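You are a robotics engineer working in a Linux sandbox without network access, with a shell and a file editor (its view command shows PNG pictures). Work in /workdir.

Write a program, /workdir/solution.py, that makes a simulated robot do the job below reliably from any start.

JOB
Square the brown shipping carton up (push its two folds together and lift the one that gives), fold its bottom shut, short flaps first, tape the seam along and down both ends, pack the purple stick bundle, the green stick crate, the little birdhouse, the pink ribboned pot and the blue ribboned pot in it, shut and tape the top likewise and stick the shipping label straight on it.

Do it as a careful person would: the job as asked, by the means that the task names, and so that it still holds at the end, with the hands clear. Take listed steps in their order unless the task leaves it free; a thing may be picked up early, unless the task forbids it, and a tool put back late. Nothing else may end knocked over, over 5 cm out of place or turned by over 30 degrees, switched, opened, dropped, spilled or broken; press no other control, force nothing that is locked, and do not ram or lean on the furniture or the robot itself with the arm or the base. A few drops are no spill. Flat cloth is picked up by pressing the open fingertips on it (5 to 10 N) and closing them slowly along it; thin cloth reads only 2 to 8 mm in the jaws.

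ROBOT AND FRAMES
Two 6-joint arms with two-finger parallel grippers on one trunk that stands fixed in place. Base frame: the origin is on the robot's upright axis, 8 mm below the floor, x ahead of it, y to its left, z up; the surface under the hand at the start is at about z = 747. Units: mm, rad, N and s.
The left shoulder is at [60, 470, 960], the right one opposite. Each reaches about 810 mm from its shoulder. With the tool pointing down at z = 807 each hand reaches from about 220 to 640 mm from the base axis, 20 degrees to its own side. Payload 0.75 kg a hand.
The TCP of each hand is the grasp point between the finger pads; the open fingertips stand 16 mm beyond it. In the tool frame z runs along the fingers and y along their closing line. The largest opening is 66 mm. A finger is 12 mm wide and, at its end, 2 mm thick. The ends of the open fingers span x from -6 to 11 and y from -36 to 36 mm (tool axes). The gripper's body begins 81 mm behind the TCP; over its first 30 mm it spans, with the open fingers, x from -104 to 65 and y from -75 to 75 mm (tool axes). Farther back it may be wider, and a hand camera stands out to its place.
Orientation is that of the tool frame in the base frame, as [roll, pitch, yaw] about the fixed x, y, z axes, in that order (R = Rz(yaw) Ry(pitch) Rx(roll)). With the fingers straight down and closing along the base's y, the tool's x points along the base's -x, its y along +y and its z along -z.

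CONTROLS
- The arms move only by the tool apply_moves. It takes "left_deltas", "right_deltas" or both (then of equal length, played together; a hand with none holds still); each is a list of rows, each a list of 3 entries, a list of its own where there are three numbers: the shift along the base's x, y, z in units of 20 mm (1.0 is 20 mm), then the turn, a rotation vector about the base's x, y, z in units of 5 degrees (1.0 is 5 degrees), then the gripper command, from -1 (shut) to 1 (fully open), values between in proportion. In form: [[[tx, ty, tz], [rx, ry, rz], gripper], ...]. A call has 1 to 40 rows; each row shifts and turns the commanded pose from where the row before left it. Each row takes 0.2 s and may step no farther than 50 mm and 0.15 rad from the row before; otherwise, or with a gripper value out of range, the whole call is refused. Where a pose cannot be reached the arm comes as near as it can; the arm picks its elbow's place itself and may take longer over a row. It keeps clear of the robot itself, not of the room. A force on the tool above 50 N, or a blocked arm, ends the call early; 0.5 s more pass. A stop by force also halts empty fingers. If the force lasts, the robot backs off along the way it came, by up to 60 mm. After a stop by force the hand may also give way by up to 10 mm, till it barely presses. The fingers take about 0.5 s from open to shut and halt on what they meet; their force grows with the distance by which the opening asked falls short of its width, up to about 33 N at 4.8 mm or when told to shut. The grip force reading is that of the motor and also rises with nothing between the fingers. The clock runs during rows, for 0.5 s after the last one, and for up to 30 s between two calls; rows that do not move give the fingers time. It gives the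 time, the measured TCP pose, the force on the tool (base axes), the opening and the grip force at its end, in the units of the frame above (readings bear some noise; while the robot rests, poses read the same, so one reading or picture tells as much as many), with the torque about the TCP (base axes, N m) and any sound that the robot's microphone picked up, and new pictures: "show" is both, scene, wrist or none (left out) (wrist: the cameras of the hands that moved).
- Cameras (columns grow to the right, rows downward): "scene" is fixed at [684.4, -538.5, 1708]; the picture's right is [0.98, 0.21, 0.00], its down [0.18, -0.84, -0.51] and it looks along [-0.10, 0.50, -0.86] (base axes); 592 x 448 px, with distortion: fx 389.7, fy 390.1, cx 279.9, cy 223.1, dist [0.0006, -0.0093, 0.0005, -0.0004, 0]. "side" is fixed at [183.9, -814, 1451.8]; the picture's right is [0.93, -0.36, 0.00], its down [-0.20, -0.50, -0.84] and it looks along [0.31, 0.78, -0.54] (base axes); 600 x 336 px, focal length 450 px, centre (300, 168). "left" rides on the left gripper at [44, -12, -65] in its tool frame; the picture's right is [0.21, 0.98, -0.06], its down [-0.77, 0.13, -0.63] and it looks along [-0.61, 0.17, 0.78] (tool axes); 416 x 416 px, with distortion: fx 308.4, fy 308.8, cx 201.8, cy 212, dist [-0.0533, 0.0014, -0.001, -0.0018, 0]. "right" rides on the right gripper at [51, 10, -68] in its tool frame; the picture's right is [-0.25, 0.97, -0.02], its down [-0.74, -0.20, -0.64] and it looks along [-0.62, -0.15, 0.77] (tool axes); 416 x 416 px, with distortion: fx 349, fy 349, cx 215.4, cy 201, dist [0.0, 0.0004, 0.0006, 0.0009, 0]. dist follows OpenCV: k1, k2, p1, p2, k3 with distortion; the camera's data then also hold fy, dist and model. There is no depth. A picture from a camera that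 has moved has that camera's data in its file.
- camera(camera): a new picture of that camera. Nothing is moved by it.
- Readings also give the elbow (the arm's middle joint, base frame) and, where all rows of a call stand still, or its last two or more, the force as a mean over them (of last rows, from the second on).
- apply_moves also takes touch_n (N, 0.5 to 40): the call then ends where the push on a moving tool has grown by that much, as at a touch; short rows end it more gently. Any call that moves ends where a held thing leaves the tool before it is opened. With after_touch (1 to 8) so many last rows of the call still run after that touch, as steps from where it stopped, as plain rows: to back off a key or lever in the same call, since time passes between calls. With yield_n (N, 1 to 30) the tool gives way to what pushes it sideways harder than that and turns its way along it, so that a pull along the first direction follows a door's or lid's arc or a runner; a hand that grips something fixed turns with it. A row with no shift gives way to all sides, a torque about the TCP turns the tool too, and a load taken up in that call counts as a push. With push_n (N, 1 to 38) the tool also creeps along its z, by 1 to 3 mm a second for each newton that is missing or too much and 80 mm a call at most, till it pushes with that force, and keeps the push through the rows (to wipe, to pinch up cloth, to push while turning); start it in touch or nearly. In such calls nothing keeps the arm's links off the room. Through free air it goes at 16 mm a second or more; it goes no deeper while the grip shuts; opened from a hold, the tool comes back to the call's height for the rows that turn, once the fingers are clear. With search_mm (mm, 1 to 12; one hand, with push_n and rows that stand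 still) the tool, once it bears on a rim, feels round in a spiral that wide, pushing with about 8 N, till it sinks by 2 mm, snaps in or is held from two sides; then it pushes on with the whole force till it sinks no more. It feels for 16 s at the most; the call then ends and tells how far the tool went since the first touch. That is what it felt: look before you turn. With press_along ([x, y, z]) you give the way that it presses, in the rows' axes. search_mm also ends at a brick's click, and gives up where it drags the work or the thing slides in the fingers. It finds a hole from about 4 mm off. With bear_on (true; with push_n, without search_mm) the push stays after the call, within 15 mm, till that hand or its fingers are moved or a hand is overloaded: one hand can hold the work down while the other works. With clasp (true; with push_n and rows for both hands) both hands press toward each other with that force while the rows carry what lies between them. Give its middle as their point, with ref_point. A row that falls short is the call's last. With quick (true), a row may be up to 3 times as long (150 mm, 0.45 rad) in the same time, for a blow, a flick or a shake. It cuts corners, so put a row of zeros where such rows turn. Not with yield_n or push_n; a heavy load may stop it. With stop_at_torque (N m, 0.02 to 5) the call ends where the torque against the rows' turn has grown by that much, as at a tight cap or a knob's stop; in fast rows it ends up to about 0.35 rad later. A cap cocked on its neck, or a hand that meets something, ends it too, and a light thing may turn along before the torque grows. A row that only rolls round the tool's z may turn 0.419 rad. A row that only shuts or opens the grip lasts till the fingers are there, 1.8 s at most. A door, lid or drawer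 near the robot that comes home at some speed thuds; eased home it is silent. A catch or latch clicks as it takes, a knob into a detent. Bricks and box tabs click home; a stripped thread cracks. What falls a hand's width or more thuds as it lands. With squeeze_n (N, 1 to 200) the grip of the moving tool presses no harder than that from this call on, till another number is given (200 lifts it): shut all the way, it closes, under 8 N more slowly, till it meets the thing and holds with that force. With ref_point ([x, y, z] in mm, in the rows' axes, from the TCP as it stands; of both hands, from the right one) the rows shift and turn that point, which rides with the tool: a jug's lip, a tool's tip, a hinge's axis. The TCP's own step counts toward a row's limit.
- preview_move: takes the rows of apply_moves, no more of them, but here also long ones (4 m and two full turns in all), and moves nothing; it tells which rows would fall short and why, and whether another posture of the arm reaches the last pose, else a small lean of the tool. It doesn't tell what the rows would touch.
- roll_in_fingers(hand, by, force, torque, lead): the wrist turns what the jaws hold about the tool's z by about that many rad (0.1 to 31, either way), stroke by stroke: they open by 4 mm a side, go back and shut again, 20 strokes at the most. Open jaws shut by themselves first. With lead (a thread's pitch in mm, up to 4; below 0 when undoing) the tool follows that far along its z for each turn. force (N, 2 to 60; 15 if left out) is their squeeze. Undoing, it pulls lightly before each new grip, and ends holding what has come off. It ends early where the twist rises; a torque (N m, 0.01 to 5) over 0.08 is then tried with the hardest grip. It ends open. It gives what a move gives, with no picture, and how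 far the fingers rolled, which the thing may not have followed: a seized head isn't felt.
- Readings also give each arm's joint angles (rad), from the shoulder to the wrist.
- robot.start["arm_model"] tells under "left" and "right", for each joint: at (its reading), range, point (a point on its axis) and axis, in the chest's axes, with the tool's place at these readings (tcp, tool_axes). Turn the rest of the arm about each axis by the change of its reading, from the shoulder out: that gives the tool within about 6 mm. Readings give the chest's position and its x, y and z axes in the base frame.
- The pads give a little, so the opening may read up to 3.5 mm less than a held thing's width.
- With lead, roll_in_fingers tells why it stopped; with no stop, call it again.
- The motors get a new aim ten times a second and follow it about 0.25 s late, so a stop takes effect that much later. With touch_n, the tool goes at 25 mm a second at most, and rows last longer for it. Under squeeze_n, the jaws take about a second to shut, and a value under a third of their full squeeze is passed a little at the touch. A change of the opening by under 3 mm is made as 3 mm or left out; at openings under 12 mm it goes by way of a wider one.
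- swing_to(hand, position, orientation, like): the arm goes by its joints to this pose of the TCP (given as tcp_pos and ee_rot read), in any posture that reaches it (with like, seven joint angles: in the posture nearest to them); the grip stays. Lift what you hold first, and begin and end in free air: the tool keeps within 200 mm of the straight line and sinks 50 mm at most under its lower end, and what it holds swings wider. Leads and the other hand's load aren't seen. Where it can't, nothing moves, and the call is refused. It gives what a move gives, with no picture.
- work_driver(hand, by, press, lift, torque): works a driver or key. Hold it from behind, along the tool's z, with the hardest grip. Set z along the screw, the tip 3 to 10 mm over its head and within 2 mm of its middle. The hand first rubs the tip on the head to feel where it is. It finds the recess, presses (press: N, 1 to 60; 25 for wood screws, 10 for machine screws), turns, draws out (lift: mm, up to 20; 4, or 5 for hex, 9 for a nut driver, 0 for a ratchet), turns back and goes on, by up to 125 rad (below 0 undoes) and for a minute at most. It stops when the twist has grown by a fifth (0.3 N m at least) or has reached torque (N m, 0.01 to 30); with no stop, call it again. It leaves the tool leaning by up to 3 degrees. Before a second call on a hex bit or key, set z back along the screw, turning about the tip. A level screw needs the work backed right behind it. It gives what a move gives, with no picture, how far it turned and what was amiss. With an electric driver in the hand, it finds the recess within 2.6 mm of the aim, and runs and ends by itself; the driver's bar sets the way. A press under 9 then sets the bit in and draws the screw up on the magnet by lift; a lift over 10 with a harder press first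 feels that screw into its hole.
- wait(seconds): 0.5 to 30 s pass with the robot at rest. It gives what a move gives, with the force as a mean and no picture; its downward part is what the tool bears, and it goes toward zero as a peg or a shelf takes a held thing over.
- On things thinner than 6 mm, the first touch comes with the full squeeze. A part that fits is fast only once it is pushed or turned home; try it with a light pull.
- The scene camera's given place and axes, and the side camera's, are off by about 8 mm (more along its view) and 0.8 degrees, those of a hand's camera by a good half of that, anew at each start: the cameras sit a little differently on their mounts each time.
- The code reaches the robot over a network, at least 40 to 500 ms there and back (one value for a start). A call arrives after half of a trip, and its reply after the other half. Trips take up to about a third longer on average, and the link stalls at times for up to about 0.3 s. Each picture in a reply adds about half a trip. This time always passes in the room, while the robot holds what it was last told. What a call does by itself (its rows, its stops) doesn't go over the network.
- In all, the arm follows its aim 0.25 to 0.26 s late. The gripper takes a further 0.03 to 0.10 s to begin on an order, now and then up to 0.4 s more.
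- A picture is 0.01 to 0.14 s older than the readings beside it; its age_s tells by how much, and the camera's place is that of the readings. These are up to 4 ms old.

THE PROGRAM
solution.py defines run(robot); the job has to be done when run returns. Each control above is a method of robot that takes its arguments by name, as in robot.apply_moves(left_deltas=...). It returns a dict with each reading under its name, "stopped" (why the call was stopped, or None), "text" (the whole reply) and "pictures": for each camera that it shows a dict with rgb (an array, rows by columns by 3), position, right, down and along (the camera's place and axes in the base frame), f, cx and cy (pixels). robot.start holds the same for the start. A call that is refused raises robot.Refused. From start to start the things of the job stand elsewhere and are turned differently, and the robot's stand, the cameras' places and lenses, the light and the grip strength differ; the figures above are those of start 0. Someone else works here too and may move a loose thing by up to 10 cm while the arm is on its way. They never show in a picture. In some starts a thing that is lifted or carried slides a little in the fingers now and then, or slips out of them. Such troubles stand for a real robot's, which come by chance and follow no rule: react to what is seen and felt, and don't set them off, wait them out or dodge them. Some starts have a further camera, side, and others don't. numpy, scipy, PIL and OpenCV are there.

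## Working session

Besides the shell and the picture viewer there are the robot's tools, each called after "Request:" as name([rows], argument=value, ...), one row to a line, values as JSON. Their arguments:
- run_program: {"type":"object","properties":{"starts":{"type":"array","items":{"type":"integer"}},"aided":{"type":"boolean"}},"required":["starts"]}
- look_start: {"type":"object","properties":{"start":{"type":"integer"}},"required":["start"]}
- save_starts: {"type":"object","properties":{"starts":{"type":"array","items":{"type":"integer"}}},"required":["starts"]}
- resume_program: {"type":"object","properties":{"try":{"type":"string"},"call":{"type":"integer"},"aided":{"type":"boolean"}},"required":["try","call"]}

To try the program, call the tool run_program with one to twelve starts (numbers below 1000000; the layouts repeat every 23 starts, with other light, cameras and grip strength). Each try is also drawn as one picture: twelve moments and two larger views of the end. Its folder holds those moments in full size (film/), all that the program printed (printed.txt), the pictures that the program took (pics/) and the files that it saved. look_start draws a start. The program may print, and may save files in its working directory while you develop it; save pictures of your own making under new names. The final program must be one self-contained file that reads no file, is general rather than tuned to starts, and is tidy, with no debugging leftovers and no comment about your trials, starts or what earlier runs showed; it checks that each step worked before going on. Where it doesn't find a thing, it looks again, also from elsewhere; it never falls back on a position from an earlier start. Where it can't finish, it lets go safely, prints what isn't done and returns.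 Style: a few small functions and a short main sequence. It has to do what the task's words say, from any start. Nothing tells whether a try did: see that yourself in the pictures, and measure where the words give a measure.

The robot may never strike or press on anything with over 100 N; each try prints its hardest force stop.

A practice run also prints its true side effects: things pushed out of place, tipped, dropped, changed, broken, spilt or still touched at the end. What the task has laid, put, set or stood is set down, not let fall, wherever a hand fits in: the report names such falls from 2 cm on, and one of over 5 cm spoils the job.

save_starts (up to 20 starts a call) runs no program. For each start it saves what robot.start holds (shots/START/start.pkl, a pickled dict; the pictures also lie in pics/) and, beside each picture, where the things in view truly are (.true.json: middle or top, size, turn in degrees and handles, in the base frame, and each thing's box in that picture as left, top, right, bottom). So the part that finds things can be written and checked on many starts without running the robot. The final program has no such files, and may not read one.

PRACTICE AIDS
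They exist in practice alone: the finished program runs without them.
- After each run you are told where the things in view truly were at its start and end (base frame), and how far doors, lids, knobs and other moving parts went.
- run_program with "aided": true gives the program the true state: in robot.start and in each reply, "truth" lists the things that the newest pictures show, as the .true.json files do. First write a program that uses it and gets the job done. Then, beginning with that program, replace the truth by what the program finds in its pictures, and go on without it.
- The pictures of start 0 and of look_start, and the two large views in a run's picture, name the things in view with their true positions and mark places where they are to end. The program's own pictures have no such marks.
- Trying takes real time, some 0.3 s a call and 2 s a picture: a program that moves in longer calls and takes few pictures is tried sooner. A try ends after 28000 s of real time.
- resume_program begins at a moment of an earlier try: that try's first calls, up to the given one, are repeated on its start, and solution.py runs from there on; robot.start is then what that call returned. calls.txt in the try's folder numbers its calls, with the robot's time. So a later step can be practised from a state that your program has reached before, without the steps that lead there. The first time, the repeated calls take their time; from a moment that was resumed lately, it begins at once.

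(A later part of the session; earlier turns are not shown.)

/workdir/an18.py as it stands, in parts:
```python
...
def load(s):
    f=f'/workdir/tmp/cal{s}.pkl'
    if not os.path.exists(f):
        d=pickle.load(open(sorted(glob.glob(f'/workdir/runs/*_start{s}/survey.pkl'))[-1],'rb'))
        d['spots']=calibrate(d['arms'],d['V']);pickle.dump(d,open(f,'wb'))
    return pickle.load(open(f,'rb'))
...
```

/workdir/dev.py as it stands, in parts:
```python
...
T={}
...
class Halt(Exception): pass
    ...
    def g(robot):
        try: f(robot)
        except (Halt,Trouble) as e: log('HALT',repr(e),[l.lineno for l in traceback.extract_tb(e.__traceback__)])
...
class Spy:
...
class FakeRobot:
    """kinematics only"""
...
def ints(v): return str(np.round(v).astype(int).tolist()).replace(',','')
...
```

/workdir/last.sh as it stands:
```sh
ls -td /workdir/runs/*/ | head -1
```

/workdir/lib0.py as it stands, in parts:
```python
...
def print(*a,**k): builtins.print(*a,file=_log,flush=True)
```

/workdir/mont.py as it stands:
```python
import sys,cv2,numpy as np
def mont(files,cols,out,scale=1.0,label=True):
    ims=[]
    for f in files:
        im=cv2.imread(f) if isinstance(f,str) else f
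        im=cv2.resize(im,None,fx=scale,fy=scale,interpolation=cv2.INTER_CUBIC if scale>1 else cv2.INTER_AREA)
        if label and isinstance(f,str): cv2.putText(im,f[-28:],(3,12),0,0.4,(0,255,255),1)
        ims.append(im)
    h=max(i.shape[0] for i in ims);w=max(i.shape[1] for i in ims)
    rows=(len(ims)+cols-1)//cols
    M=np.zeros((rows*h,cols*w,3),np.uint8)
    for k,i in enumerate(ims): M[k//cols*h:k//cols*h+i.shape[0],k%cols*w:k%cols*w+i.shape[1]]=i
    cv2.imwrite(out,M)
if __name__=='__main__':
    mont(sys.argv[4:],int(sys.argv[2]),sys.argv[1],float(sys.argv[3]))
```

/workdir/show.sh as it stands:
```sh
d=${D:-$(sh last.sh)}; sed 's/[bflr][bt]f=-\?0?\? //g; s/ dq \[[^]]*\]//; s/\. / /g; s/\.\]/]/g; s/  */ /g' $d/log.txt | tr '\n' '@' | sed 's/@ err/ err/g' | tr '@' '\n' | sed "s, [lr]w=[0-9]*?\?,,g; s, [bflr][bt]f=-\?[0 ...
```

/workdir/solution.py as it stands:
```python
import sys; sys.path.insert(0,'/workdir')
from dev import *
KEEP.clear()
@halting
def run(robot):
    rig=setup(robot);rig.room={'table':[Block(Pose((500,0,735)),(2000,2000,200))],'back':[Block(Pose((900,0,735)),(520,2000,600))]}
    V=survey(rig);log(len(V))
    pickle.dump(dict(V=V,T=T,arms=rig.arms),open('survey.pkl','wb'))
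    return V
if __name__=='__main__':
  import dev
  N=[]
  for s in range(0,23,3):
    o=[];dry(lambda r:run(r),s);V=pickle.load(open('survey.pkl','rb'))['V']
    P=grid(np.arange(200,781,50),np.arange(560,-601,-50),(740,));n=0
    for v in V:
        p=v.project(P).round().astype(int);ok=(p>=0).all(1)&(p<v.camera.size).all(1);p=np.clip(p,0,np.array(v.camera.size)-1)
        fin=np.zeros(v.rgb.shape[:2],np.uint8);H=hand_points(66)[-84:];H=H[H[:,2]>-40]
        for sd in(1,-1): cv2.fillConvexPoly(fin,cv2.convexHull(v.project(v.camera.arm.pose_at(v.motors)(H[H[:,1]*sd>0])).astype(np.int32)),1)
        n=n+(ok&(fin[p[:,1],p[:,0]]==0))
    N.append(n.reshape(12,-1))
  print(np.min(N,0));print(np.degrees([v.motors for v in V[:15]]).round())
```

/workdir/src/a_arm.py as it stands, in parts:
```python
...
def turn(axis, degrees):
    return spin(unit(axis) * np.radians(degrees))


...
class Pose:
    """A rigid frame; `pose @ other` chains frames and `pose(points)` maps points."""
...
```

```bash
cd /workdir && cat tmp/flip1.py tmp/fold_test.py tmp/label1.py tmp/tape3.py; cat an22.py; cat an18.py | head -20
```

```text
import sys; sys.path.insert(0,'/workdir')
from dev import *
PROBE[:]=['side','scene']
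@halting
def run(robot):
    rig,e=resume(robot,56,270);L,R=rig.arms;zt=735;true_room(rig,zt);box=e['box'];rig.room['carton']=box.panels();R.restart()
    lie=Pose((420,-30,zt+88.5),turn(Z,0)@turn(Y,90));up=Carton(Pose((400,-45,zt+52),turn(Z,38)));b=Carton(lie@Pose(R=turn(Y,180)))
    w=pick(rig,R,lambda *p:toppling(box,lie,zt,*p),(35,45,28),(1,-1))
    h=pick(rig,L,lambda r,t:[Step(box.pose@placed(TIP,vec(-60,30,LID+z),turn(X,t)@axes(-Z,y=X*r)),30,-Z*f) for z,f in((50,0),(0,0),(0,22),(0,0),(120,0))],(1,-1),(0,-15,-30))
    rig.travel({L:h,R:w});rig.go(L,*h[1:3],speed=60);rig.go(R,w[1]);rig.settle(R)
    braced(rig,R,[Step(w[2],None,box.pose.R@Y*3)],speed=35);braced(rig,R,w[3:8]+[w[2]]);rig.go(L,*h[3:],h[-1].to+Y*150)
    rig.go(R,*w[8:16],speed=70,rate=25);rig.room['carton']=b.panels()
    u=pick(rig,L,lambda *p:upending(b,up.pose,zt,*p),(-15,-30,0,-45),(60,30),(1,-1))
    rig.travel({L:u});rig.go(L,*u[1:7],speed=60);probe(rig,'both');rig.go(R,*w[16:],speed=50);probe(rig,'handed');rig.go(R,R.goal+vec(0,-80,60))
    steps(rig,{L:u[7:15]},speed=70,rate=25);rig.go(L,*u[15:]);up=true_box(rig,up,True);mark(rig,box=up)
    for sides in((LEFT,RIGHT),(BACK,FRONT)):
        w={a:pick(rig,a,lambda *p:spreading(up,s,*p),(25,35) if s%2==0 else (0,15,-15,30,-30),(1,-1)) for a,s in zip(rig.arms,sides)}
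        rig.travel(w);rig.move({a:x[1:7] for a,x in w.items()},speed=60);probe(rig,'out');rig.move({a:x[7:] for a,x in w.items()});up=true_box(rig,up,True)
    rig.go(R,R.goal+vec(0,-150,60));rig.go(L,L.goal+vec(0,100,60))
    for k in('purple stick bundle','green stick crate','pink ribboned pot'):
        c=vec(*T[k]['centre']);look(rig,L,c,c+vec(-20,-110,110) if 'pot' not in k else c+vec(-90,20,130))
    c=vec(*T['little birdhouse']['centre']);look(rig,L,c,c+vec(-30,130,110));mark(rig,box=up)
if __name__=='__main__': dry(run,19)
import sys; sys.path.insert(0,'/workdir')
from dev import *
PROBE[:]=['side','scene']
@halting
def run(robot):
    rig,e=resume(robot,46,81);L,R=rig.arms;zt=735;true_room(rig,zt);b=e['b'];rig.room['carton']=b.panels()
    box=Carton(Pose((400,-45,zt+136),turn(Z,38)))
    w={a:pick(rig,a,lambda *p:tucking(b,box,side,*p),(0,15,-15,30,-30),(1,-1)) for a,side in((L,LEFT),(R,RIGHT))};off=w[R][-2:]
    rig.travel(w);rig.move({a:x[1:2] for a,x in w.items()},speed=60);rig.settle(L,R);rig.move({a:x[2:-2] for a,x in w.items()},speed=60);probe(rig,'tucked')
    rig.go(L,*w[L][-2:]);box=true_box(rig,box).but(shear=0)
    mark(rig,box=box,zt=zt,off=off)
    w=forking(box,1);w2=closing_back(box,1);log(L.posture(w+w2))
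    rig.travel({L:w+w2});steps(rig,{L:w[2:]},speed=60)
    rig.go(R,*off);probe(rig,'R off')
    w=pick(rig,R,lambda r:closing_front(box,r),(1,-1));log(w[0].to.R[:,0])
    rig.travel({R:w});[(braced(rig,R,[x],speed=60),probe(rig)) for x in w[1:-2]];mark(rig,box=box,zt=zt)
    [(braced(rig,L,[x],speed=60),probe(rig)) for x in w2];rig.go(R,*w[-2:]);probe(rig,'held');b=true_box(rig,box);mark(rig,box=b,zt=zt)
if __name__=='__main__': dry(run,19)
import sys; sys.path.insert(0,'/workdir')
from dev import *
PROBE[:]=['side','left'];cheat();FLIP[0]=True
@halting
def run(robot):
    rig,e=resume(robot,73,520);L,R=rig.arms;zt=735;full_room(rig,19,zt);box=true_box(rig,e['box'],True)
    Q=box.pose@Pose((-46,0,LID),turn(Z,90))
    def lab(tag):
        probe(rig,tag);t=T['shipping label'];log('   label',t['n']>rig.robot.n-2,Q.inv(t['centre']),round(t['yaw']+90-Q.yaw),t['tilt'],np.array(t['foot_top_z'])-Q.p[2])
    g=Q@label_grip(0,20);R.cargo=grid((-38,38),(-20,20),(16,116))
    w=[g+Q.R@vec(*d) for d in((14,0,90),(14,0,55),(7,0,35),(3,0,20),(1,0,7))]
    rig.travel({R:w});R.cargo=TIP
    def dab(x,s,r): return [Step(Q@placed(TIP,vec(x,0,z),turn(Y,s)@axes(-Z,X*r)),40,-Z*f) for z,f in((25,0),(0,0),(0,8),(0,0),(25,0))]
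    st=max(product((30,15),ROLLS),key=lambda p:rig.leeway(L,dab(38,*p),rig.blocks(L,('carton','other arm'))));rig.travel({L:[dab(38,*st)[0].to+Z*50,dab(38,*st)]});lab('above')
    for p in w[1:]: rig.go(R,p,speed=40);lab('lay')
    rig.go(L,dab(38,*st),speed=50);lab('dab');rig.go(L,dab(0,*st)[:3],speed=50);lab('hold')
    rig.go(R,Step(w[-1]+Z*3,9),None,None);lab('open');rig.go(R,w[-1]+Q.R@vec(-30,0,5),speed=30);lab('out');rig.go(R,w[-1]+Q.R@vec(-90,0,50))
    rig.go(L,dab(0,*st)[3:],dab(-38,*st),speed=50);lab('dab');rig.go(L,L.goal+vec(-30,60,100));lab('end');mark(rig,box=box)
if __name__=='__main__': dry(run,19)
import sys; sys.path.insert(0,'/workdir')
from dev import *
PROBE[:]=['side']
def aside(box,lift,force):
    return Step(box.pose@placed(vec(6,0,16),vec(57,45,LID+lift),turn(Z,-60)@turn(X,-50)@axes(-Z,y=X)),OPEN,-Z*force)
@halting
def run(robot):
    rig,e=resume(robot,53,202);L,R=rig.arms;zt=735;true_room(rig,zt);box,G,H=e['box'],e['G'],e['H'];rig.room['carton']=box.panels()
    def roll(rows):
        for r in rows: braced(rig,R,[rolling(box,H,*r)],speed=35);probe(rig,r);log('    roller',box.pose.inv(R.pose(R.contact))-Z*LID)
        gun_in_hand(rig,H);mark(rig,box=box,zt=zt,G=G,H=H)
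    roll([(-136,-48,-30,(4.5,0)),(-136,-25,-30,(4.5,2)),(-136,0,-30,(3,2)),(-136,22,-30,(0,2)),(-118,22,-30,(1,1)),(-116,15,-28,(1,-6)),(-90,15,-15,(2,-7)),(-50,15,0,(2,-7)),(15,15,0,(2,-7))])
    rig.go(L,Step(L.goal),L.goal+Z*30,aside(box,30,0),aside(box,0,0),aside(box,0,20),speed=60);probe(rig,'aside');mark(rig,box=box,zt=zt,G=G,H=H)
    roll([(70,15,15,(2,-7)),(116,15,40,(2,-6)),(130,15,48,(2,0)),(147,12,52,(2,0)),(147,-10,55,(0,-2)),(136,-12,55,(-4,-2)),(136,-25,55,(-4,-2)),(136,-35,55,(-4,-2)),(136,-45,55,(-4,-2)),(136,-55,55,(-4,-2))])
    roll([(136,-55,42,(-3,-3)),(170,-55,42)])
    inspect(rig,box,G,H);box=true_box(rig,box);mark(rig,box=box)
if __name__=='__main__': dry(run,19)
from dev import *
rig=setup(FakeRobot(19));L,R=rig.arms
zt=float(sys.argv[1])
B=[Block(Pose((500,0,zt-50)),(2000,2000,100)),Block(Pose((0,0,735)),(360,1400,200))]
def best(a,ways,B=B): 
    m=-99
    for w in ways:
        m=max(m,rig.leeway(a,w,B,-5))
        if m>12: break
    return m
def tests(P):
    hi,lo=Carton(P+Z*FLAP_END),Carton(P+Z*LID,lower=SHUT);ly=Carton(lying_down(P),lower=SHUT)
    for n,b in(('T',hi),('t',lo)): yield n,best(R,[[rolling(b,r) for r in(TO_FIRST_END,UP_FIRST_END,TO_MIDDLE,DOWN_LAST_END)]])
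    for n,b in(('B',hi),('b',lo)): yield n,best(L,(closing_back(b,s) for s in(58,64,52)))
    yield 'o',best(R,(toppling(hi.but(upper=SHUT),ly.pose@Pose(R=turn(Y,180)),*p) for p in product((35,45,28),ROLLS)),B[1:])
    yield 'u',best(L,(upending(ly,lo.pose,*p) for p in product((-15,-30,0),(60,30),ROLLS)))
    for n,b in(('F',hi),('f',lo)): yield n,best(R,(closing_front(b,r) for r in ROLLS))
    for n,b in(('S',hi),('s',lo)): yield n,best(L,(stepping_aside(b,b.pose,s)[2:] for s in(50,42,58)))
    for n,b in(('K',hi),('k',lo)): yield n,min(best(a,(tucking(b,b,sd,*p) for p in product(SLANTS,ROLLS))) for a,sd in((L,LEFT),(R,RIGHT)))
for yaw in (30,36,42,48,54):
    print('yaw',yaw,'y=-120..80')
    for x in (340,370,400,430,460):
        o=f'{x} '
        for y in range(-120,81,25):
            m=(99,'')
            for n,v in tests(level(x,y,zt,yaw)):
                m=min(m,(v,n))
                if v<-5: break
            o+=f'{max(m[0],-9):3.0f}{m[1]}'
        print(o)
from dev import *
import os
def load(s):
    f=f'/workdir/tmp/cal{s}.pkl'
    if not os.path.exists(f):
        d=pickle.load(open(sorted(glob.glob(f'/workdir/runs/*_start{s}/survey.pkl'))[-1],'rb'))
        d['spots']=calibrate(d['arms'],d['V']);pickle.dump(d,open(f,'wb'))
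    return pickle.load(open(f,'rb'))
def mont(ims,cols,path='/workdir/tmp/m.png',scale=1):
    ims=[cv2.resize(i if i.ndim==3 else np.dstack([i]*3),None,fx=scale,fy=scale,interpolation=cv2.INTER_AREA if scale<1 else cv2.INTER_CUBIC) for i in ims]
    while len(ims)%cols: ims.append(ims[0]*0)
    cv2.imwrite(path,np.vstack([np.hstack(ims[i:i+cols]) for i in range(0,len(ims),cols)])[...,::-1])
def crop(v,p,r,n=120,im=None):
    c=v.project(np.array(p,float));k=r*v.focal[0]/np.linalg.norm(v.pose.p-p)*2/n
    return cv2.warpAffine(v.rgb if im is None else im,np.array([[k,0,c[0]-k*n/2],[0,k,c[1]-k*n/2]]),(n,n),flags=cv2.WARP_INVERSE_MAP|cv2.INTER_CUBIC)
if __name__=='__main__':
    import dev;dev.log=print
    for s in sys.argv[1:]: t=time.time();d=load(s);print(s,len(d['V']),'%.0f s'%(time.time()-t),flush=True)
```

```bash
cd /workdir && python3 mont.py tmp/m.png 3 1 tmp/top{0,1,2,3,4,5,6,7,8,9,10,11}.png
```

```text
(no output)
```

View /workdir/tmp/m.png

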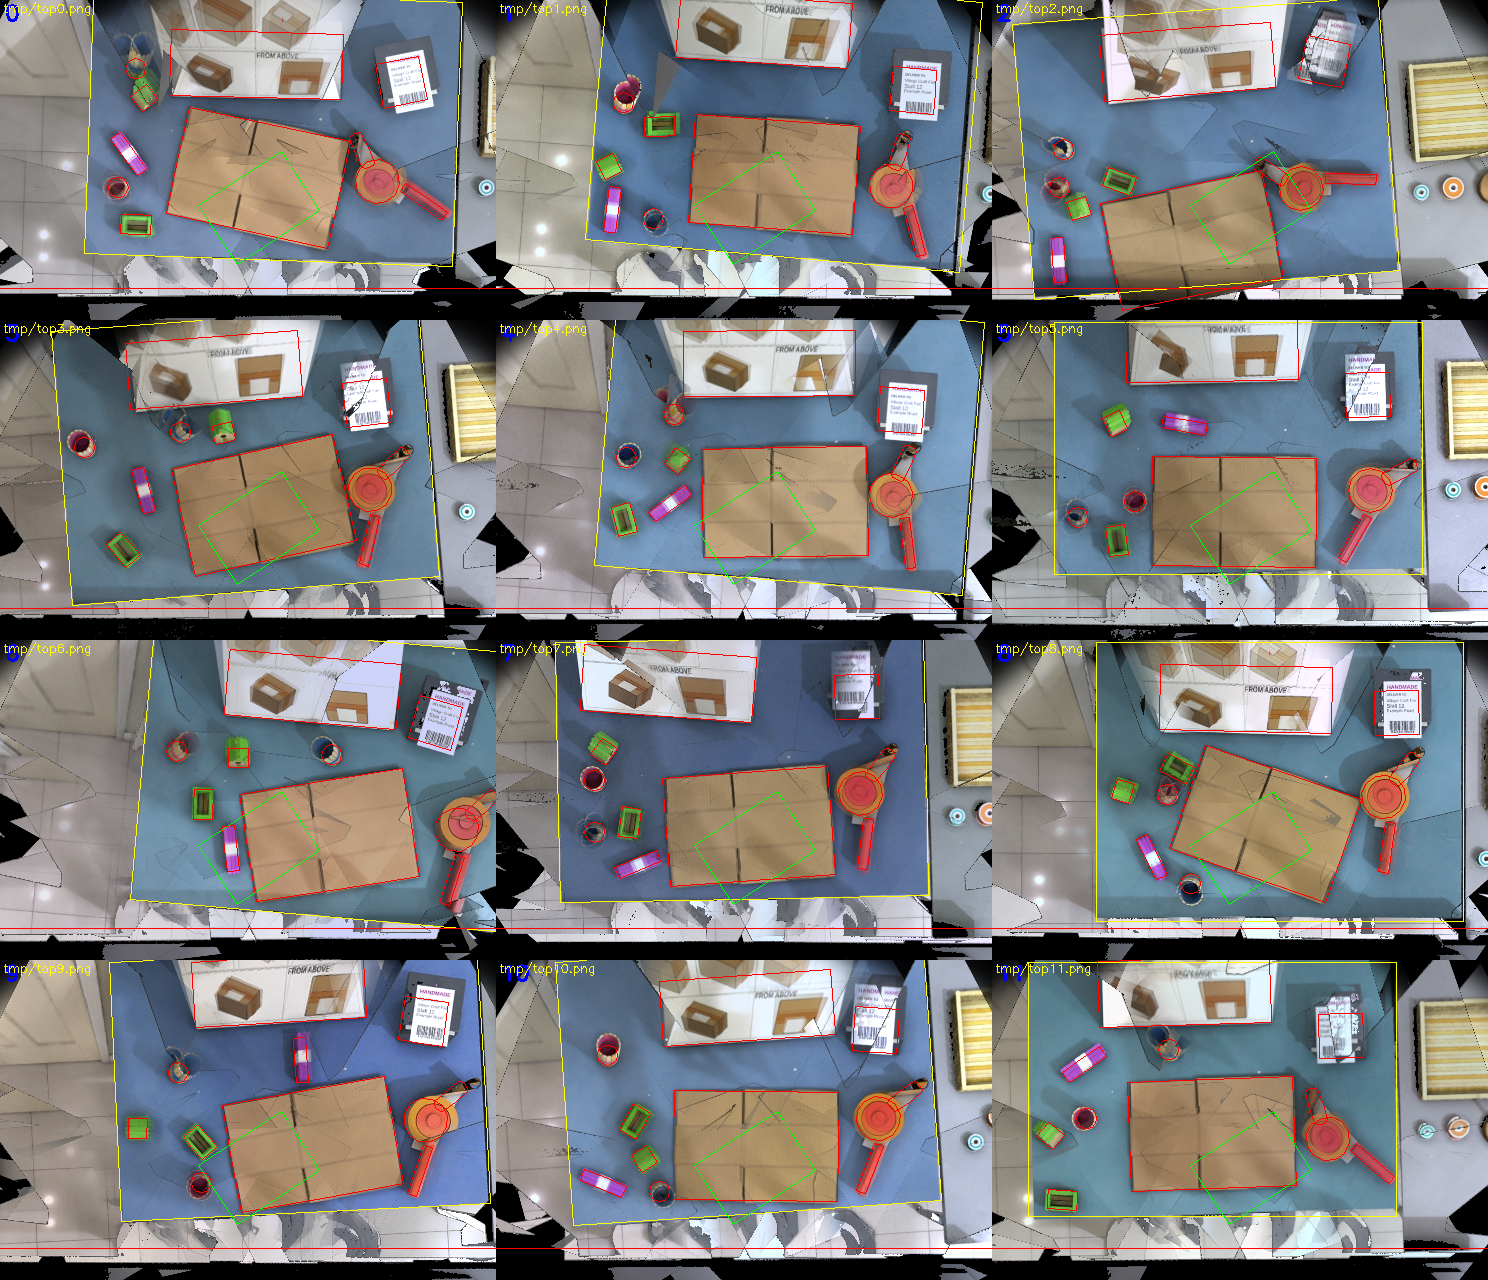

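```bash
cd /workdir && ls runs/046_start19 runs/073_start19 | head -50; for r in 044 045 046 066 068 070 072 073; do echo "== $r"; cat runs/${r}_start*/solution.py 2>/dev/null | cut -c1-400; done | head -120
```

```text
runs/046_start19:
c050_scene.pkl
c051_side.pkl
c057_side.pkl
c059_side.pkl
c061_side.pkl
c063_side.pkl
c065_side.pkl
c067_side.pkl
c069_side.pkl
c071_side.pkl
c073_side.pkl
c075_side.pkl
c077_side.pkl
c079_side.pkl
c080_scene.pkl
c081_side.pkl
calls.txt
film
film.png
log.txt
mark81.pkl
pics
printed.txt
solution.py

runs/073_start19:
c495_scene.pkl
c496_side.pkl
c504_side.pkl
c505_right.pkl
c507_side.pkl
c508_right.pkl
c510_side.pkl
c511_right.pkl
c513_side.pkl
c514_right.pkl
c516_side.pkl
c517_right.pkl
c519_side.pkl
c520_right.pkl
calls.txt
film
film.png
log.txt
mark502.pkl
mark520.pkl
pics
printed.txt
solution.py
== 044
import sys; sys.path.insert(0,'/workdir')
from dev import *
def run(robot):
    rig=setup(robot,19);L,R=rig.arms;c=T['carton'];zt=c['foot_top_z'][0];F=Pose((*c['centre'][:2],zt),turn(Z,c['yaw']+90));true_room(rig,zt)
    if not break_open(rig,F,(0,0,-85),7): return
    square_up(rig,F,(0,0,-85));mark(rig)
    b=true_box(rig,Carton(F@Pose((0,-100,87),turn(Y,-90)),12))
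    goal=Pose((405,-20,zt+136),turn(Z,15))
    A=Pose((0,0,25),turn(Y,90))
    tumble(rig,b.pose@A,goal@A,90,(30,0),zt+260);b=true_box(rig,Carton(goal));mark(rig,b=b,zt=zt)
if __name__=='__main__': dry(run,19)
== 045
import sys; sys.path.insert(0,'/workdir')
from dev import *
def run(robot):
    rig=setup(robot,19);L,R=rig.arms;c=T['carton'];zt=c['foot_top_z'][0];F=Pose((*c['centre'][:2],zt),turn(Z,c['yaw']+90));true_room(rig,zt)
    if not break_open(rig,F,(-20,-20,-85),7): return
    for p in standing_up(F,(-20,-20,-85),Pose((405,-10,zt+136),turn(Z,0))): rig.move(by_arm(rig,[p]),speed=70,rate=25);probe(rig)
    b=true_box(rig,Carton(Pose((405,-10,zt+136),turn(Z,-32))));mark(rig,b=b,zt=zt)
if __name__=='__main__': dry(run,19)
== 046
import sys; sys.path.insert(0,'/workdir')
from dev import *
def run(robot):
    rig,_=resume(robot,44,49);L,R=rig.arms;zt=735;true_room(rig,zt)
    b=true_box(rig,Carton(Pose((422,-20,zt+81),turn(Z,-5)@turn(Y,-90)),24))
    place=Pose((400,-30,zt+136),turn(Z,45))
    opts=[(rig.leeway(a,upending(b,place,*p),'carton'),a.name,p) for a in rig.arms for p in product((-45,-30,-15,0,15,30,45),(-60,0,60),(1,-1))]
    opts.sort(reverse=True);log(opts[:12])
    a=getattr(rig,opts[0][1]);w=upending(b,place,*opts[0][2])
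    rig.travel({a:w});probe(rig,'before')
    rig.go(a,*w[1:6]);probe(rig,'held')
    for s in w[6:]: rig.go(a,s,speed=90);probe(rig)
    b=true_box(rig,Carton(place));mark(rig,b=b,zt=zt)
if __name__=='__main__': dry(run,19)
== 066
import sys; sys.path.insert(0,'/workdir')
from dev import *
PROBE[:]=['side','scene'];cheat();FLIP[0]=True
@halting
def run(robot):
    rig,e=resume(robot,64,404);L,R=rig.arms;zt=735;full_room(rig,19,zt);found=true_box(rig,e['box'],True)
    box=found.but(pose=Pose((400,-45,zt+52),turn(Z,38)),shear=0)
    enter, tuck, leave = approach_flaps(rig, (LEFT, RIGHT), partial(tucking, found, box))
    rig.both(enter, speed=60);rig.both(tuck, speed=60);rig.go(L,leave[0]);box=true_box(rig,box,True);mark(rig,box=box,off=leave[1])
    log([rig.leeway(L,closing_back(box,s),rig.blocks(L,('carton','other arm'))) for s in(50,45,40,35,58,64)])
    w=closing_back(box,35);rig.travel({L:w});steps(rig,{L:steps_of(w[0])},speed=60)
if __name__=='__main__': dry(run,19)
== 068
import sys; sys.path.insert(0,'/workdir')
from dev import *
PROBE[:]=['side'];cheat();FLIP[0]=True
@halting
def run(robot):
    rig,e=resume(robot,64,404);L,R=rig.arms;zt=735;full_room(rig,19,zt);box=true_box(rig,e['box'],True)
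    for leg in approach_flaps(rig,(BACK,FRONT),partial(gathering,box),(30,40,20)): rig.both(leg,speed=70);probe(rig,'gather')
    box=true_box(rig,box.but(upper=(0,-38,0,-38)),True)
    box=fold_shut(rig,box,Pose((400,-45,zt+52),turn(Z,38)));mark(rig,box=box)
    if box.upper.min()<80: return
    tape_seam(rig,box);box=true_box(rig,box,True);mark(rig,box=box)
    B=box.pose@Pose(Z*LID)
    look(rig,R,B((0,-110,-20)),B((-50,-240,110)));look(rig,L,B((0,110,-20)),B((30,250,100)))
if __name__=='__main__': dry(run,19)
== 070
import sys; sys.path.insert(0,'/workdir')
from dev import *
PROBE[:]=[];cheat();FLIP[0]=True
@halting
def run(robot):
    rig,e=resume(robot,69,494);L,R=rig.arms;zt=735;full_room(rig,19,zt);box=true_box(rig,e['box'],True)
    w=stepping_aside(box,L.goal,50)[2:];rig.travel({L:w});rig.go(L,w,speed=60)
    take_gun(rig);rig.travel({R:rolling(box,[(60,40,15)]+DOWN_LAST_END)});mark(rig,box=box)
    def roll(tag,*groups):
        log('--',tag)
        for rows in groups:
            rows=rows if isinstance(rows,list) else [rows]
            braced(rig,R,rolling(box,rows),speed=35);log('  ',rows[-1],(box.pose.inv(R.pose(R.contact))-Z*LID)[1:])
    start=[(40,40,15),(40,15,15,0,-7),(70,15,15,2,-7)]
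    roll('lift',start,*[(70,h,15) for h in(25,35,45,55,65,75,90)])
    roll('hover',start,*[(v,24,15) for v in(70,80,90,100,110,120,130,150)],(150,80,15))
    roll('same',start+DOWN_LAST_END[1:3],DOWN_LAST_END[3:5],*[(136,h,55,-4,-2) for h in(-12,-22,-32,-42,-52)],*[(v,-52,55) for v in(150,160,170,180,190)],(190,60,42))
    roll('round',start+DOWN_LAST_END[1:2],(124,14,48,0,-5),(132,9,55,-3,-4),(136,0,58,-6,-1),(136,-15,60,-6,-1),(136,-45,60,-6,-1),(190,-45,55),(190,60,42))
if __name__=='__main__': dry(run,19)
== 072
import sys; sys.path.insert(0,'/workdir')
from dev import *
PROBE[:]=[];cheat();FLIP[0]=True
@halting
def run(robot):
    rig,e=resume(robot,70,513);L,R=rig.arms;zt=735;full_room(rig,19,zt);box=e['box']
    def roll(tag,*groups,speed=35):
        out=[]
        for rows in groups:
            rows=rows if isinstance(rows,list) else [rows]
            braced(rig,R,rolling(box,rows),speed=speed);G=box.pose.inv@R.pose@GUN_GRIP.inv;t=rig.reply['text'];out.append('%.0f,%.0f'%tuple((G(ROLLER)-Z*LID)[1:])+'r'*len(re.findall(r'\brip\b',t))+'SNAP'*t.count('snap'))
        log('--',tag,*out)
    def lay(t): roll('lay',[(-90,60,0),(-90,25,0),(-90,15,0,0,-5),(-30,15,t,1,-5)])
    lay(-30);roll('A',*[(v,26,-35) for v in range(-30,90,12)],(90,130,0))
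    lay(15);roll('B',*[(-30,h,15) for h in range(30,170,15)])
    lay(15);roll('C',(-30,55,15),(-30,100,15),(-30,160,15),speed=130)
    lay(-30);roll('D',*[(-30,h,-48) for h in range(30,170,15)])
    for f in(4,6,4):
        roll('end%d'%f,[(40,60,15),(40,25,15),(40,15,15,0,-7)],DOWN_LAST_END[:3],DOWN_LAST_END[3:5],(136,-12,55,-f,-2),(136,-50,55,-f,-2),(136,-50,42,-3,-3),(165,-50,42),(165,0,35),(165,50,25),(150,100,15))
if __name__=='__main__': dry(run,19)
== 073
import sys; sys.path.insert(0,'/workdir')
from dev import *
PROBE[:]=['side','right'];cheat();FLIP[0]=True
def lab(rig,tag):
    probe(rig,tag);thing('shipping label');log(T['shipping label']['size'])
@halting
def run(robot):
    rig,e=resume(robot,69,494);L,R=rig.arms;zt=735;full_room(rig,19,zt);box=true_box(rig,e['box'],True)
    rig.room['feeder']=[Block(Pose((708,-331,773),turn(Z,-9)),(110,110,76))]
    P=Pose((673,-326,811),turn(Z,-9));Q=box.pose@Pose((-46,0,LID),turn(Z,90))
    rig.travel({L:[Pose((330,250,1050),DOWN)]})
    g=P@label_grip(0,35);w=[Step(g+-P.R@X*40,24),g];log(rig.leeway(R,w,rig.blocks(R)));rig.travel({R:w});mark(rig,box=box);rig.go(R,g,speed=50);rig.settle(R);lab(rig,'at');rig.go(R,0,0,0,0);lab(rig,'shut')
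    for d in((-5,0,8),(-20,0,20),(-45,0,40),(-70,0,120)): rig.go(R,g+P.R@vec(*d),speed=40);lab(rig,d)
    mark(rig,box=box)
```

```bash
cd /workdir && cat runs/044_start19/log.txt | cut -c1-170 | head -40; cat runs/046_start19/log.txt | cut -c1-200 | head -12; grep -l "stowing\|stowage" runs/*/solution.py; cat runs/064_start19/solution.py | cut -c1-500; grep -n "def see_gun\|def gun_in_hand\|def see_good" -A8 tmp/dev_old.py | cut -c1-250
```

```text
miss [3.1 0.2] [3.9 7.8]
miss [-0.5  2.2] [3.9 7.8]
miss [ 0.4 -0.4] [3.9 7.8]
span 410.69507746226975
## 19 (5, 0, 17, 12) [428, 81, 737] -95.0 0  bbf=0 fbf=0 lbf=0 btf=0 ftf=0? ltf=0 bw=176 lw=4
      err [2. 0. 3.] [ 0. -1. -2.] [16.2, 16.2]
## 21 (8, 0, 17, 18) [428, 81, 737] -95.0 0  bbf=0 fbf=0 lbf=0 btf=0 ftf=0? ltf=0 bw=174 lw=6
      err [3. 0. 3.] [ 1. -1. -2.] [16.2, 16.2]
## 23 (15, 0, 17, 16) [428, 79, 737] -95.0 0  bbf=0 fbf=0 lbf=0 rbf=-0 btf=0? ftf=0? ltf=0 bw=166 lw=14
      err [3. 1. 2.] [ 2. -0.  0.] [16.2, 16.2]
## 25 (27, 0, 17, 13) [429, 70, 737] -95.0 0  bbf=0 fbf=0 lbf=0 rbf=-0 btf=0? ftf=0? ltf=0 bw=152 lw=28
      err [3. 2. 2.] [3. 1. 4.] [16.2, 16.2]
span 399.22558303471567
## 27 (40, 0, 17, 11) [426, 51, 738] -95.0 1  bbf=0 fbf=0 lbf=0 rbf=-0 btf=0 ftf=0? ltf=0 bw=136 lw=44
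      err [ 1. -2.  3.] [2. 3. 7.] [16.2, 16.2]
## 29 (60, 1, 18, 9) [420, 16, 742] -95.0 2  bbf=0 fbf=0 lbf=0 rbf=-0 btf=0 ftf=0? ltf=0 bw=113 lw=67
      err [-2. -6.  4.] [-1.  5.  6.] [16.2, 16.2]
## 31 (75, 6, 24, 8) [416, -13, 753] -95.0 7  bbf=0 fbf=0 lbf=0 rbf=-0 btf=0 ftf=0? ltf=0 bw=98 lw=82
      err [-2. -7.  4.] [-3.  6.  4.] [16.2, 16.2]
## 33 (90, 14, 30, 8) [416, -15, 770] -95.0 16  bbf=0 fbf=0 lbf=0 rbf=-0 btf=0 ftf=0? ltf=0 bw=83 lw=97
      err [-3. -8.  5.] [-2.  5.  2.] [16.2, 16.2]
## 35 (107, 25, 36, 8) [415, -21, 792] -94.0 26  bbf=0 fbf=0 lbf=0 rbf=-0 btf=0 ftf=0? ltf=0 bw=68 lw=112
      err [-5. -6.  4.] [-3.  5.  2.] [16.2, 16.2]
## 37 (128, 37, 44, 8) [415, -33, 816] -94.0 38  bbf=0 fbf=0? lbf=0 rbf=-0 btf=0 ftf=0? ltf=0 bw=46 lw=134 rw=134
      err [-4. -6.  5.] [-3.  6.  4.] [16.2, 16.2]
## 39 (107, 23, 38, 5) [415, -18, 786] -94.0 24  bbf=0 fbf=0 lbf=0 rbf=-0 btf=0 ftf=0? ltf=0 bw=68 lw=112 rw=112?
      err [-4. -4.  2.] [-3.  4.  1.] [16.2, 16.2]
## 41 (92, 12, 33, 3) [417, -9, 763] -95.0 12  bbf=0 fbf=0 lbf=0 rbf=-0 btf=0 ftf=0? ltf=0 bw=86 lw=94 rw=112?
      err [-3. -2.  0.] [-2.  1.  1.] [16.2, 16.2]
## 43 (80, 6, 28, 1) [418, -7, 750] -95.0 6  bbf=0 fbf=0 lbf=0 rbf=-0 btf=0 ftf=0? ltf=0 bw=98 lw=82 rw=112?
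      err [-0. -1.  0.] [-2. -1.  1.] [16.2, 16.2]
## 45 (68, 3, 22, 0) [420, 2, 737] -95.0 0  bbf=0 fbf=0 lbf=0 rbf=-0 btf=0 ftf=0? ltf=0 bw=112 lw=68 rw=112?
      err [ 0. -1. -0.] [-0. -1.  2.] [16.2, 16.2]
## 47 (68, 3, 22, 0, 12, (10, 10)) [420, 2, 737] -95.0 0  bbf=0 fbf=0 lbf=0 rbf=-0 btf=0 ftf=0? ltf=0 bw=114 lw=66 rw=112?
      err [-0.  0.  2.] [-1. -1.  2.] [16.2, 16.2]
## 49 (68, 3, 22, 0, 30, (110, 60)) [420, 2, 737] -95.0 0  bbf=0 fbf=0 lbf=0 rbf=-0 btf=0 ftf=0? ltf=0 bw=114 lw=66 rw=112?
      err [0. 1. 3.] [-1. -1.  3.] [16.2, 16.2]
== mark 49 
   box moved [  0.1 -13.4  -0. ] res 6.0 yaw -5 [417.3 -32.1 822. ] shear 24 [ 0.1  0.   0.  -0. ]
## 59 clasp [419, 2, 747] -95.0 5  bbf=0 fbf=0 lbf=0 rbf=-0 btf=0 ftf=0 ltf=0 bw=118 lw=62 rw=112?
   box moved [ -4.7 -12.1  -0. ] res 2.0 yaw -5 [417.3 -32.1 816. ] shear 24 [ 0.1  0.   0.  -0. ]
[(np.float64(12.738472527636418), 'left', (-15, 60, 1)), (np.float64(12.468784498971786), 'left', (-30, 60, 1)), (np.float64(12.321110082600983), 'left', (-30, 0, 1)), (np.float64(11.812094637791688),
## 57 before [419, 2, 737] -95.0 0  bbf=0 fbf=0 lbf=0 rbf=-0 btf=0 ftf=0? ltf=0 bw=116 lw=64 rw=112?
      err [0. 0. 0.] [-1. -1.  3.] [50.2, 16.2]
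## 59 held [430, -1, 740] -95.0 2  bbf=-3 fbf=0 lbf=0 rbf=-0 btf=0 ftf=0? ltf=0? bw=117 lw=63 rw=112?
      err [ 1. -0.  0.] [-1. -1.  3.] [2.6, 16.2]
## 61  [404, -24, 792] -95.0 10  bbf=1 fbf=0 lbf=0 rbf=-0 btf=0 ftf=0? ltf=0? bw=106 lw=74 rw=74
      err [ 0.  1. -1.] [-1. -1.  3.] [2.6, 16.2]
## 63  [364, -43, 828] -84.0 32  bbf=1 fbf=0 lbf=0 rbf=-0 btf=0 ftf=0? ltf=0? bw=106 lw=74 rw=74
      err [ 0. -0.  0.] [-0. -2.  3.] [2.6, 16.2]
## 65  [341, -38, 844] -78.0 47  bbf=-4 fbf=0 lbf=0 rbf=-0 btf=0 ftf=0? ltf=0? bw=106 lw=74 rw=74
      err [-5. -3. -3.] [ 1. -3.  3.] [4.0, 16.2]
runs/064_start19/solution.py
import sys; sys.path.insert(0,'/workdir')
from dev import *
PROBE[:]=['side','scene']
@halting
def run(robot):
    rig,e=resume(robot,61,317);fresh(rig,339);L,R=rig.arms;zt=735;full_room(rig,19,zt);box=true_box(rig,e['box'].but(upper=(-39,)*4),True)
    goods={k:foot(T[k]) for k in GOODS if 'bird' not in k}
    rig.travel({R:[Pose((330,-330,1050),DOWN)],L:[Pose((330,250,1050),DOWN)]})
    plan=stowage(rig,box,goods,[])
    for k,b in plan.items():
        a=b.arm;kind=GOODS[k];w=rig.choose(a,fetching(kind,goods[k],b.tilt),(k,));rig.travel({a:w});rig.go(a,w[1],speed=60);rig.settle(a);rig.go(a,0,0,0,0);log(a.width);state(rig,'',a.name);thing(k)
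        del rig.room[k];a.cargo=holding(kind,b.tilt).inv(grid((-.5,.5),(-.5,.5),(0,1))*kind.size);rig.go(a,w[1]+Z*80)
        w=stowing(box,kind,b);log(rig.leeway(a,w,box.lining()));rig.travel({a:w});rig.go(a,w[1]);rig.settle(a);rig.go(a,*w[2:5],speed=50);rep(rig,'down',a);state(rig,'',a.name);thing(k);rig.go(a,*w[5:],speed=80);a.cargo=TIP
        state(rig,'',a.name);box=true_box(rig,box,True);thing(k);log('   miss',box.pose.inv(foot(T[k]).p)-b.pose.p)
    mark(rig,box=box)
if __name__=='__main__': dry(run,19)
119:def gun_in_hand(rig,H):
120-    """roller's true offset from where it is thought to be, in the gun frame"""
121-    if isinstance(rig.robot._r,FakeRobot): return
122-    rig.robot.camera(camera='right');g=T['red tape gun'];P=(rig.right.pose@H.inv).inv;c,h=P([g['centre'],g['handles'][0]]);d=c-h
123-    log('      gun',g['n']==rig.robot.n,'centre',c,'dip %.0f swing %.0f'%(np.degrees(np.arctan2(d[2],d[0])),np.degrees(np.arctan2(d[1],d[0]))-10.4))
124-def look(rig,arm,at,frm,tag='look',s=19):
125-    p=pickle.load(open(f'/workdir/shots/{s}/start.pkl','rb'));a=Arm(arm.name,p);p=p['pictures'][arm.name]
126-    mount=a.told.inv@Pose(p['position'],np.array([p['right'],p['down'],p['along']]).T)
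127-    w=pick(rig,arm,lambda r:[Step(Pose(frm,axes(at-frm,x=vec(1,.1,.2))@turn(Z,r))@mount.inv,66)],range(0,360,30))
```

```bash
cd /workdir && python3 - <<'E'
from dev import *
import json
for s in range(23):
    r=FakeRobot(s);T.clear();Spy(r)
    c=T['carton'];F=Pose((*c['centre'][:2],0),turn(Z,c['yaw']+90));g=T.get('red tape gun')
    print(s,ints(F.p[:2]),round(F.yaw),'gun',ints(g['centre'][:2]),g['yaw'],'rel',ints(F.inv(g['centre'])[:2]),'|',*[k.split()[0][:2]+ints(F.inv(T[k]['centre'])[:2]) for k in list(THINGS)[3:] if k in T],'lab',ints(T['shipping label']['centre'][:2]) if 'shipping label' in T else '')
E
```

```text
Traceback (most recent call last):
  File "<stdin>", line 5, in <module>
KeyError: 'carton'
```

```bash
cd /workdir && head -12 an12.py | cut -c1-220; python3 - <<'E'
from dev import *
import json
for s in range(23):
    D={}
    for f in sorted(glob.glob(f'/workdir/shots/{s}/pics/*.true.json')):
        d=json.load(open(f))
        for t in (d if isinstance(d,list) else d['things']): D[t['name']]=t
    c=[v for k,v in D.items() if k.endswith('carton')]
    if not c: print(s,list(D));continue
    c=c[0];F=Pose((*c['centre'][:2],0),turn(Z,c['yaw']+90));g=D.get('red tape gun')
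    print(s,ints(F.p[:2]),round(F.yaw),'gun',ints(g['centre'][:2]),g['yaw'],'rel',ints(F.inv(g['centre'])[:2]),'|',*[k.split()[0][:2]+ints(F.inv(D[k]['centre'])[:2]) for k in list(THINGS)[3:] if k in D],'lab',ints(D['shipping label']['centre'][:2]) if 'shipping label' in D else '')
E
```

```text
from dev import *
import json
def truth(s):
    T={}
    for f in glob.glob(f'/workdir/shots/{s}/pics/*.true.json'):
        d=json.load(open(f))
        for t in (d if isinstance(d,list) else d['things']): T[t['name'].replace('brown shipping carton ','').replace('brown shipping ','')]=t
    return T
def blocks(T):
    out={}
    for k,t in T.items():
        if k.split()[-1] in('bundle','crate','birdhouse','pot'): out[k]=Block(Pose(t['centre'],turn(Z,t['yaw'])),t['size'],24 if 'pot' in k else 0)
0 ['purple stick bundle', 'brown shipping carton inside', 'green stick crate', 'little birdhouse', 'pink ribboned pot', 'blue ribboned pot', 'shipping label', 'brown shipping carton back bottom flap', 'brown shipping carton right bottom flap', 'brown shipping carton back wall', 'brown shipping carton left bottom flap', 'brown shipping carton front bottom flap', 'brown shipping carton right wall', 'brown shipping carton left wall', 'brown shipping carton back top flap', 'brown shipping carton front top flap']Traceback (most recent call last):
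  File "<stdin>", line 11, in <module>
TypeError: 'NoneType' object is not subscriptable
```

```bash
cd /workdir && D=runs/045_start19 sh show.sh | sed -n 9,20p; grep -h "left the tool" runs/*/log.txt | sort | uniq | head -5; grep -n "def squeeze" -A10 tmp/dev_old.py runs/04[0-3]*/solution.py | cut -c1-220 | head -20; python3 mont.py tmp/m.png 4 0.6 $(ls runs/044_start19/pics/*side.png | sed -n 6,17p)
```

```text
## 26 (27, 12) [430, 69, 737] -95.0 0 bw=152 err [4 1 2] [3 1 4] [16.2, 16.2]
span 399.0805598185071
## 28 [425, 52, 737] -95.0 0 bw=137 err [-0 -1 1] [1 2 5] [16.2, 16.2]
## 30 [421, 19, 740] -95.0 1 bw=116 err [-1 -3 1] [-0 3 4] [16.2, 16.2]
## 32 [418, -10, 752] -95.0 7 bw=101 err [-2 -4 3] [-1 3 3] [16.2, 16.2]
## 34 [418, -11, 769] -96.0 15 bw=86 err [-2 -3 3] [-2 4 2] [16.2, 16.2]
## 36 [418, -19, 794] -95.0 27 bw=68 err [-3 -3 4] [-0 6 3] [16.2, 16.2]
## 38 [415, -37, 821] -96.0 43 bw=52 err [-4 -4 3] [-2 2 1] [16.2, 16.5]
## 40 [423, -41, 833] -95.0 53 bw=45 err [5 8 1] [ 5 -10 -2] [16.2, 16.5]
## 42 [415, -35, 817] -96.0 41 bw=67 err [-2 -3 1] [-3 3 5] [16.2, 16.2]
## 44 [413, -33, 914] -98.0 42 bw=67 err [-3 -3 1] [-2 2 2] [16.2, 16.2]
## 46 [388, -20, 913] -111.0 50 bw=67 err [-3 -2 -1] [-2 2 3] [16.2, 16.2]
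!! STOP call 103 stopped in row 12 (left hand): the held thing left the tool; the commanded pose is now the measured one
!! STOP call 107 stopped in row 12 (right hand): the held thing left the tool; the commanded pose is now the measured one
!! STOP call 108 stopped in row 12 (left hand): the held thing left the tool; the commanded pose is now the measured one
!! STOP call 112 stopped in row 4 (left hand): the held thing left the tool; the commanded pose is now the measured one
!! STOP call 123 stopped in row 2 (left hand): the held thing left the tool; the commanded pose is now the measured one
```

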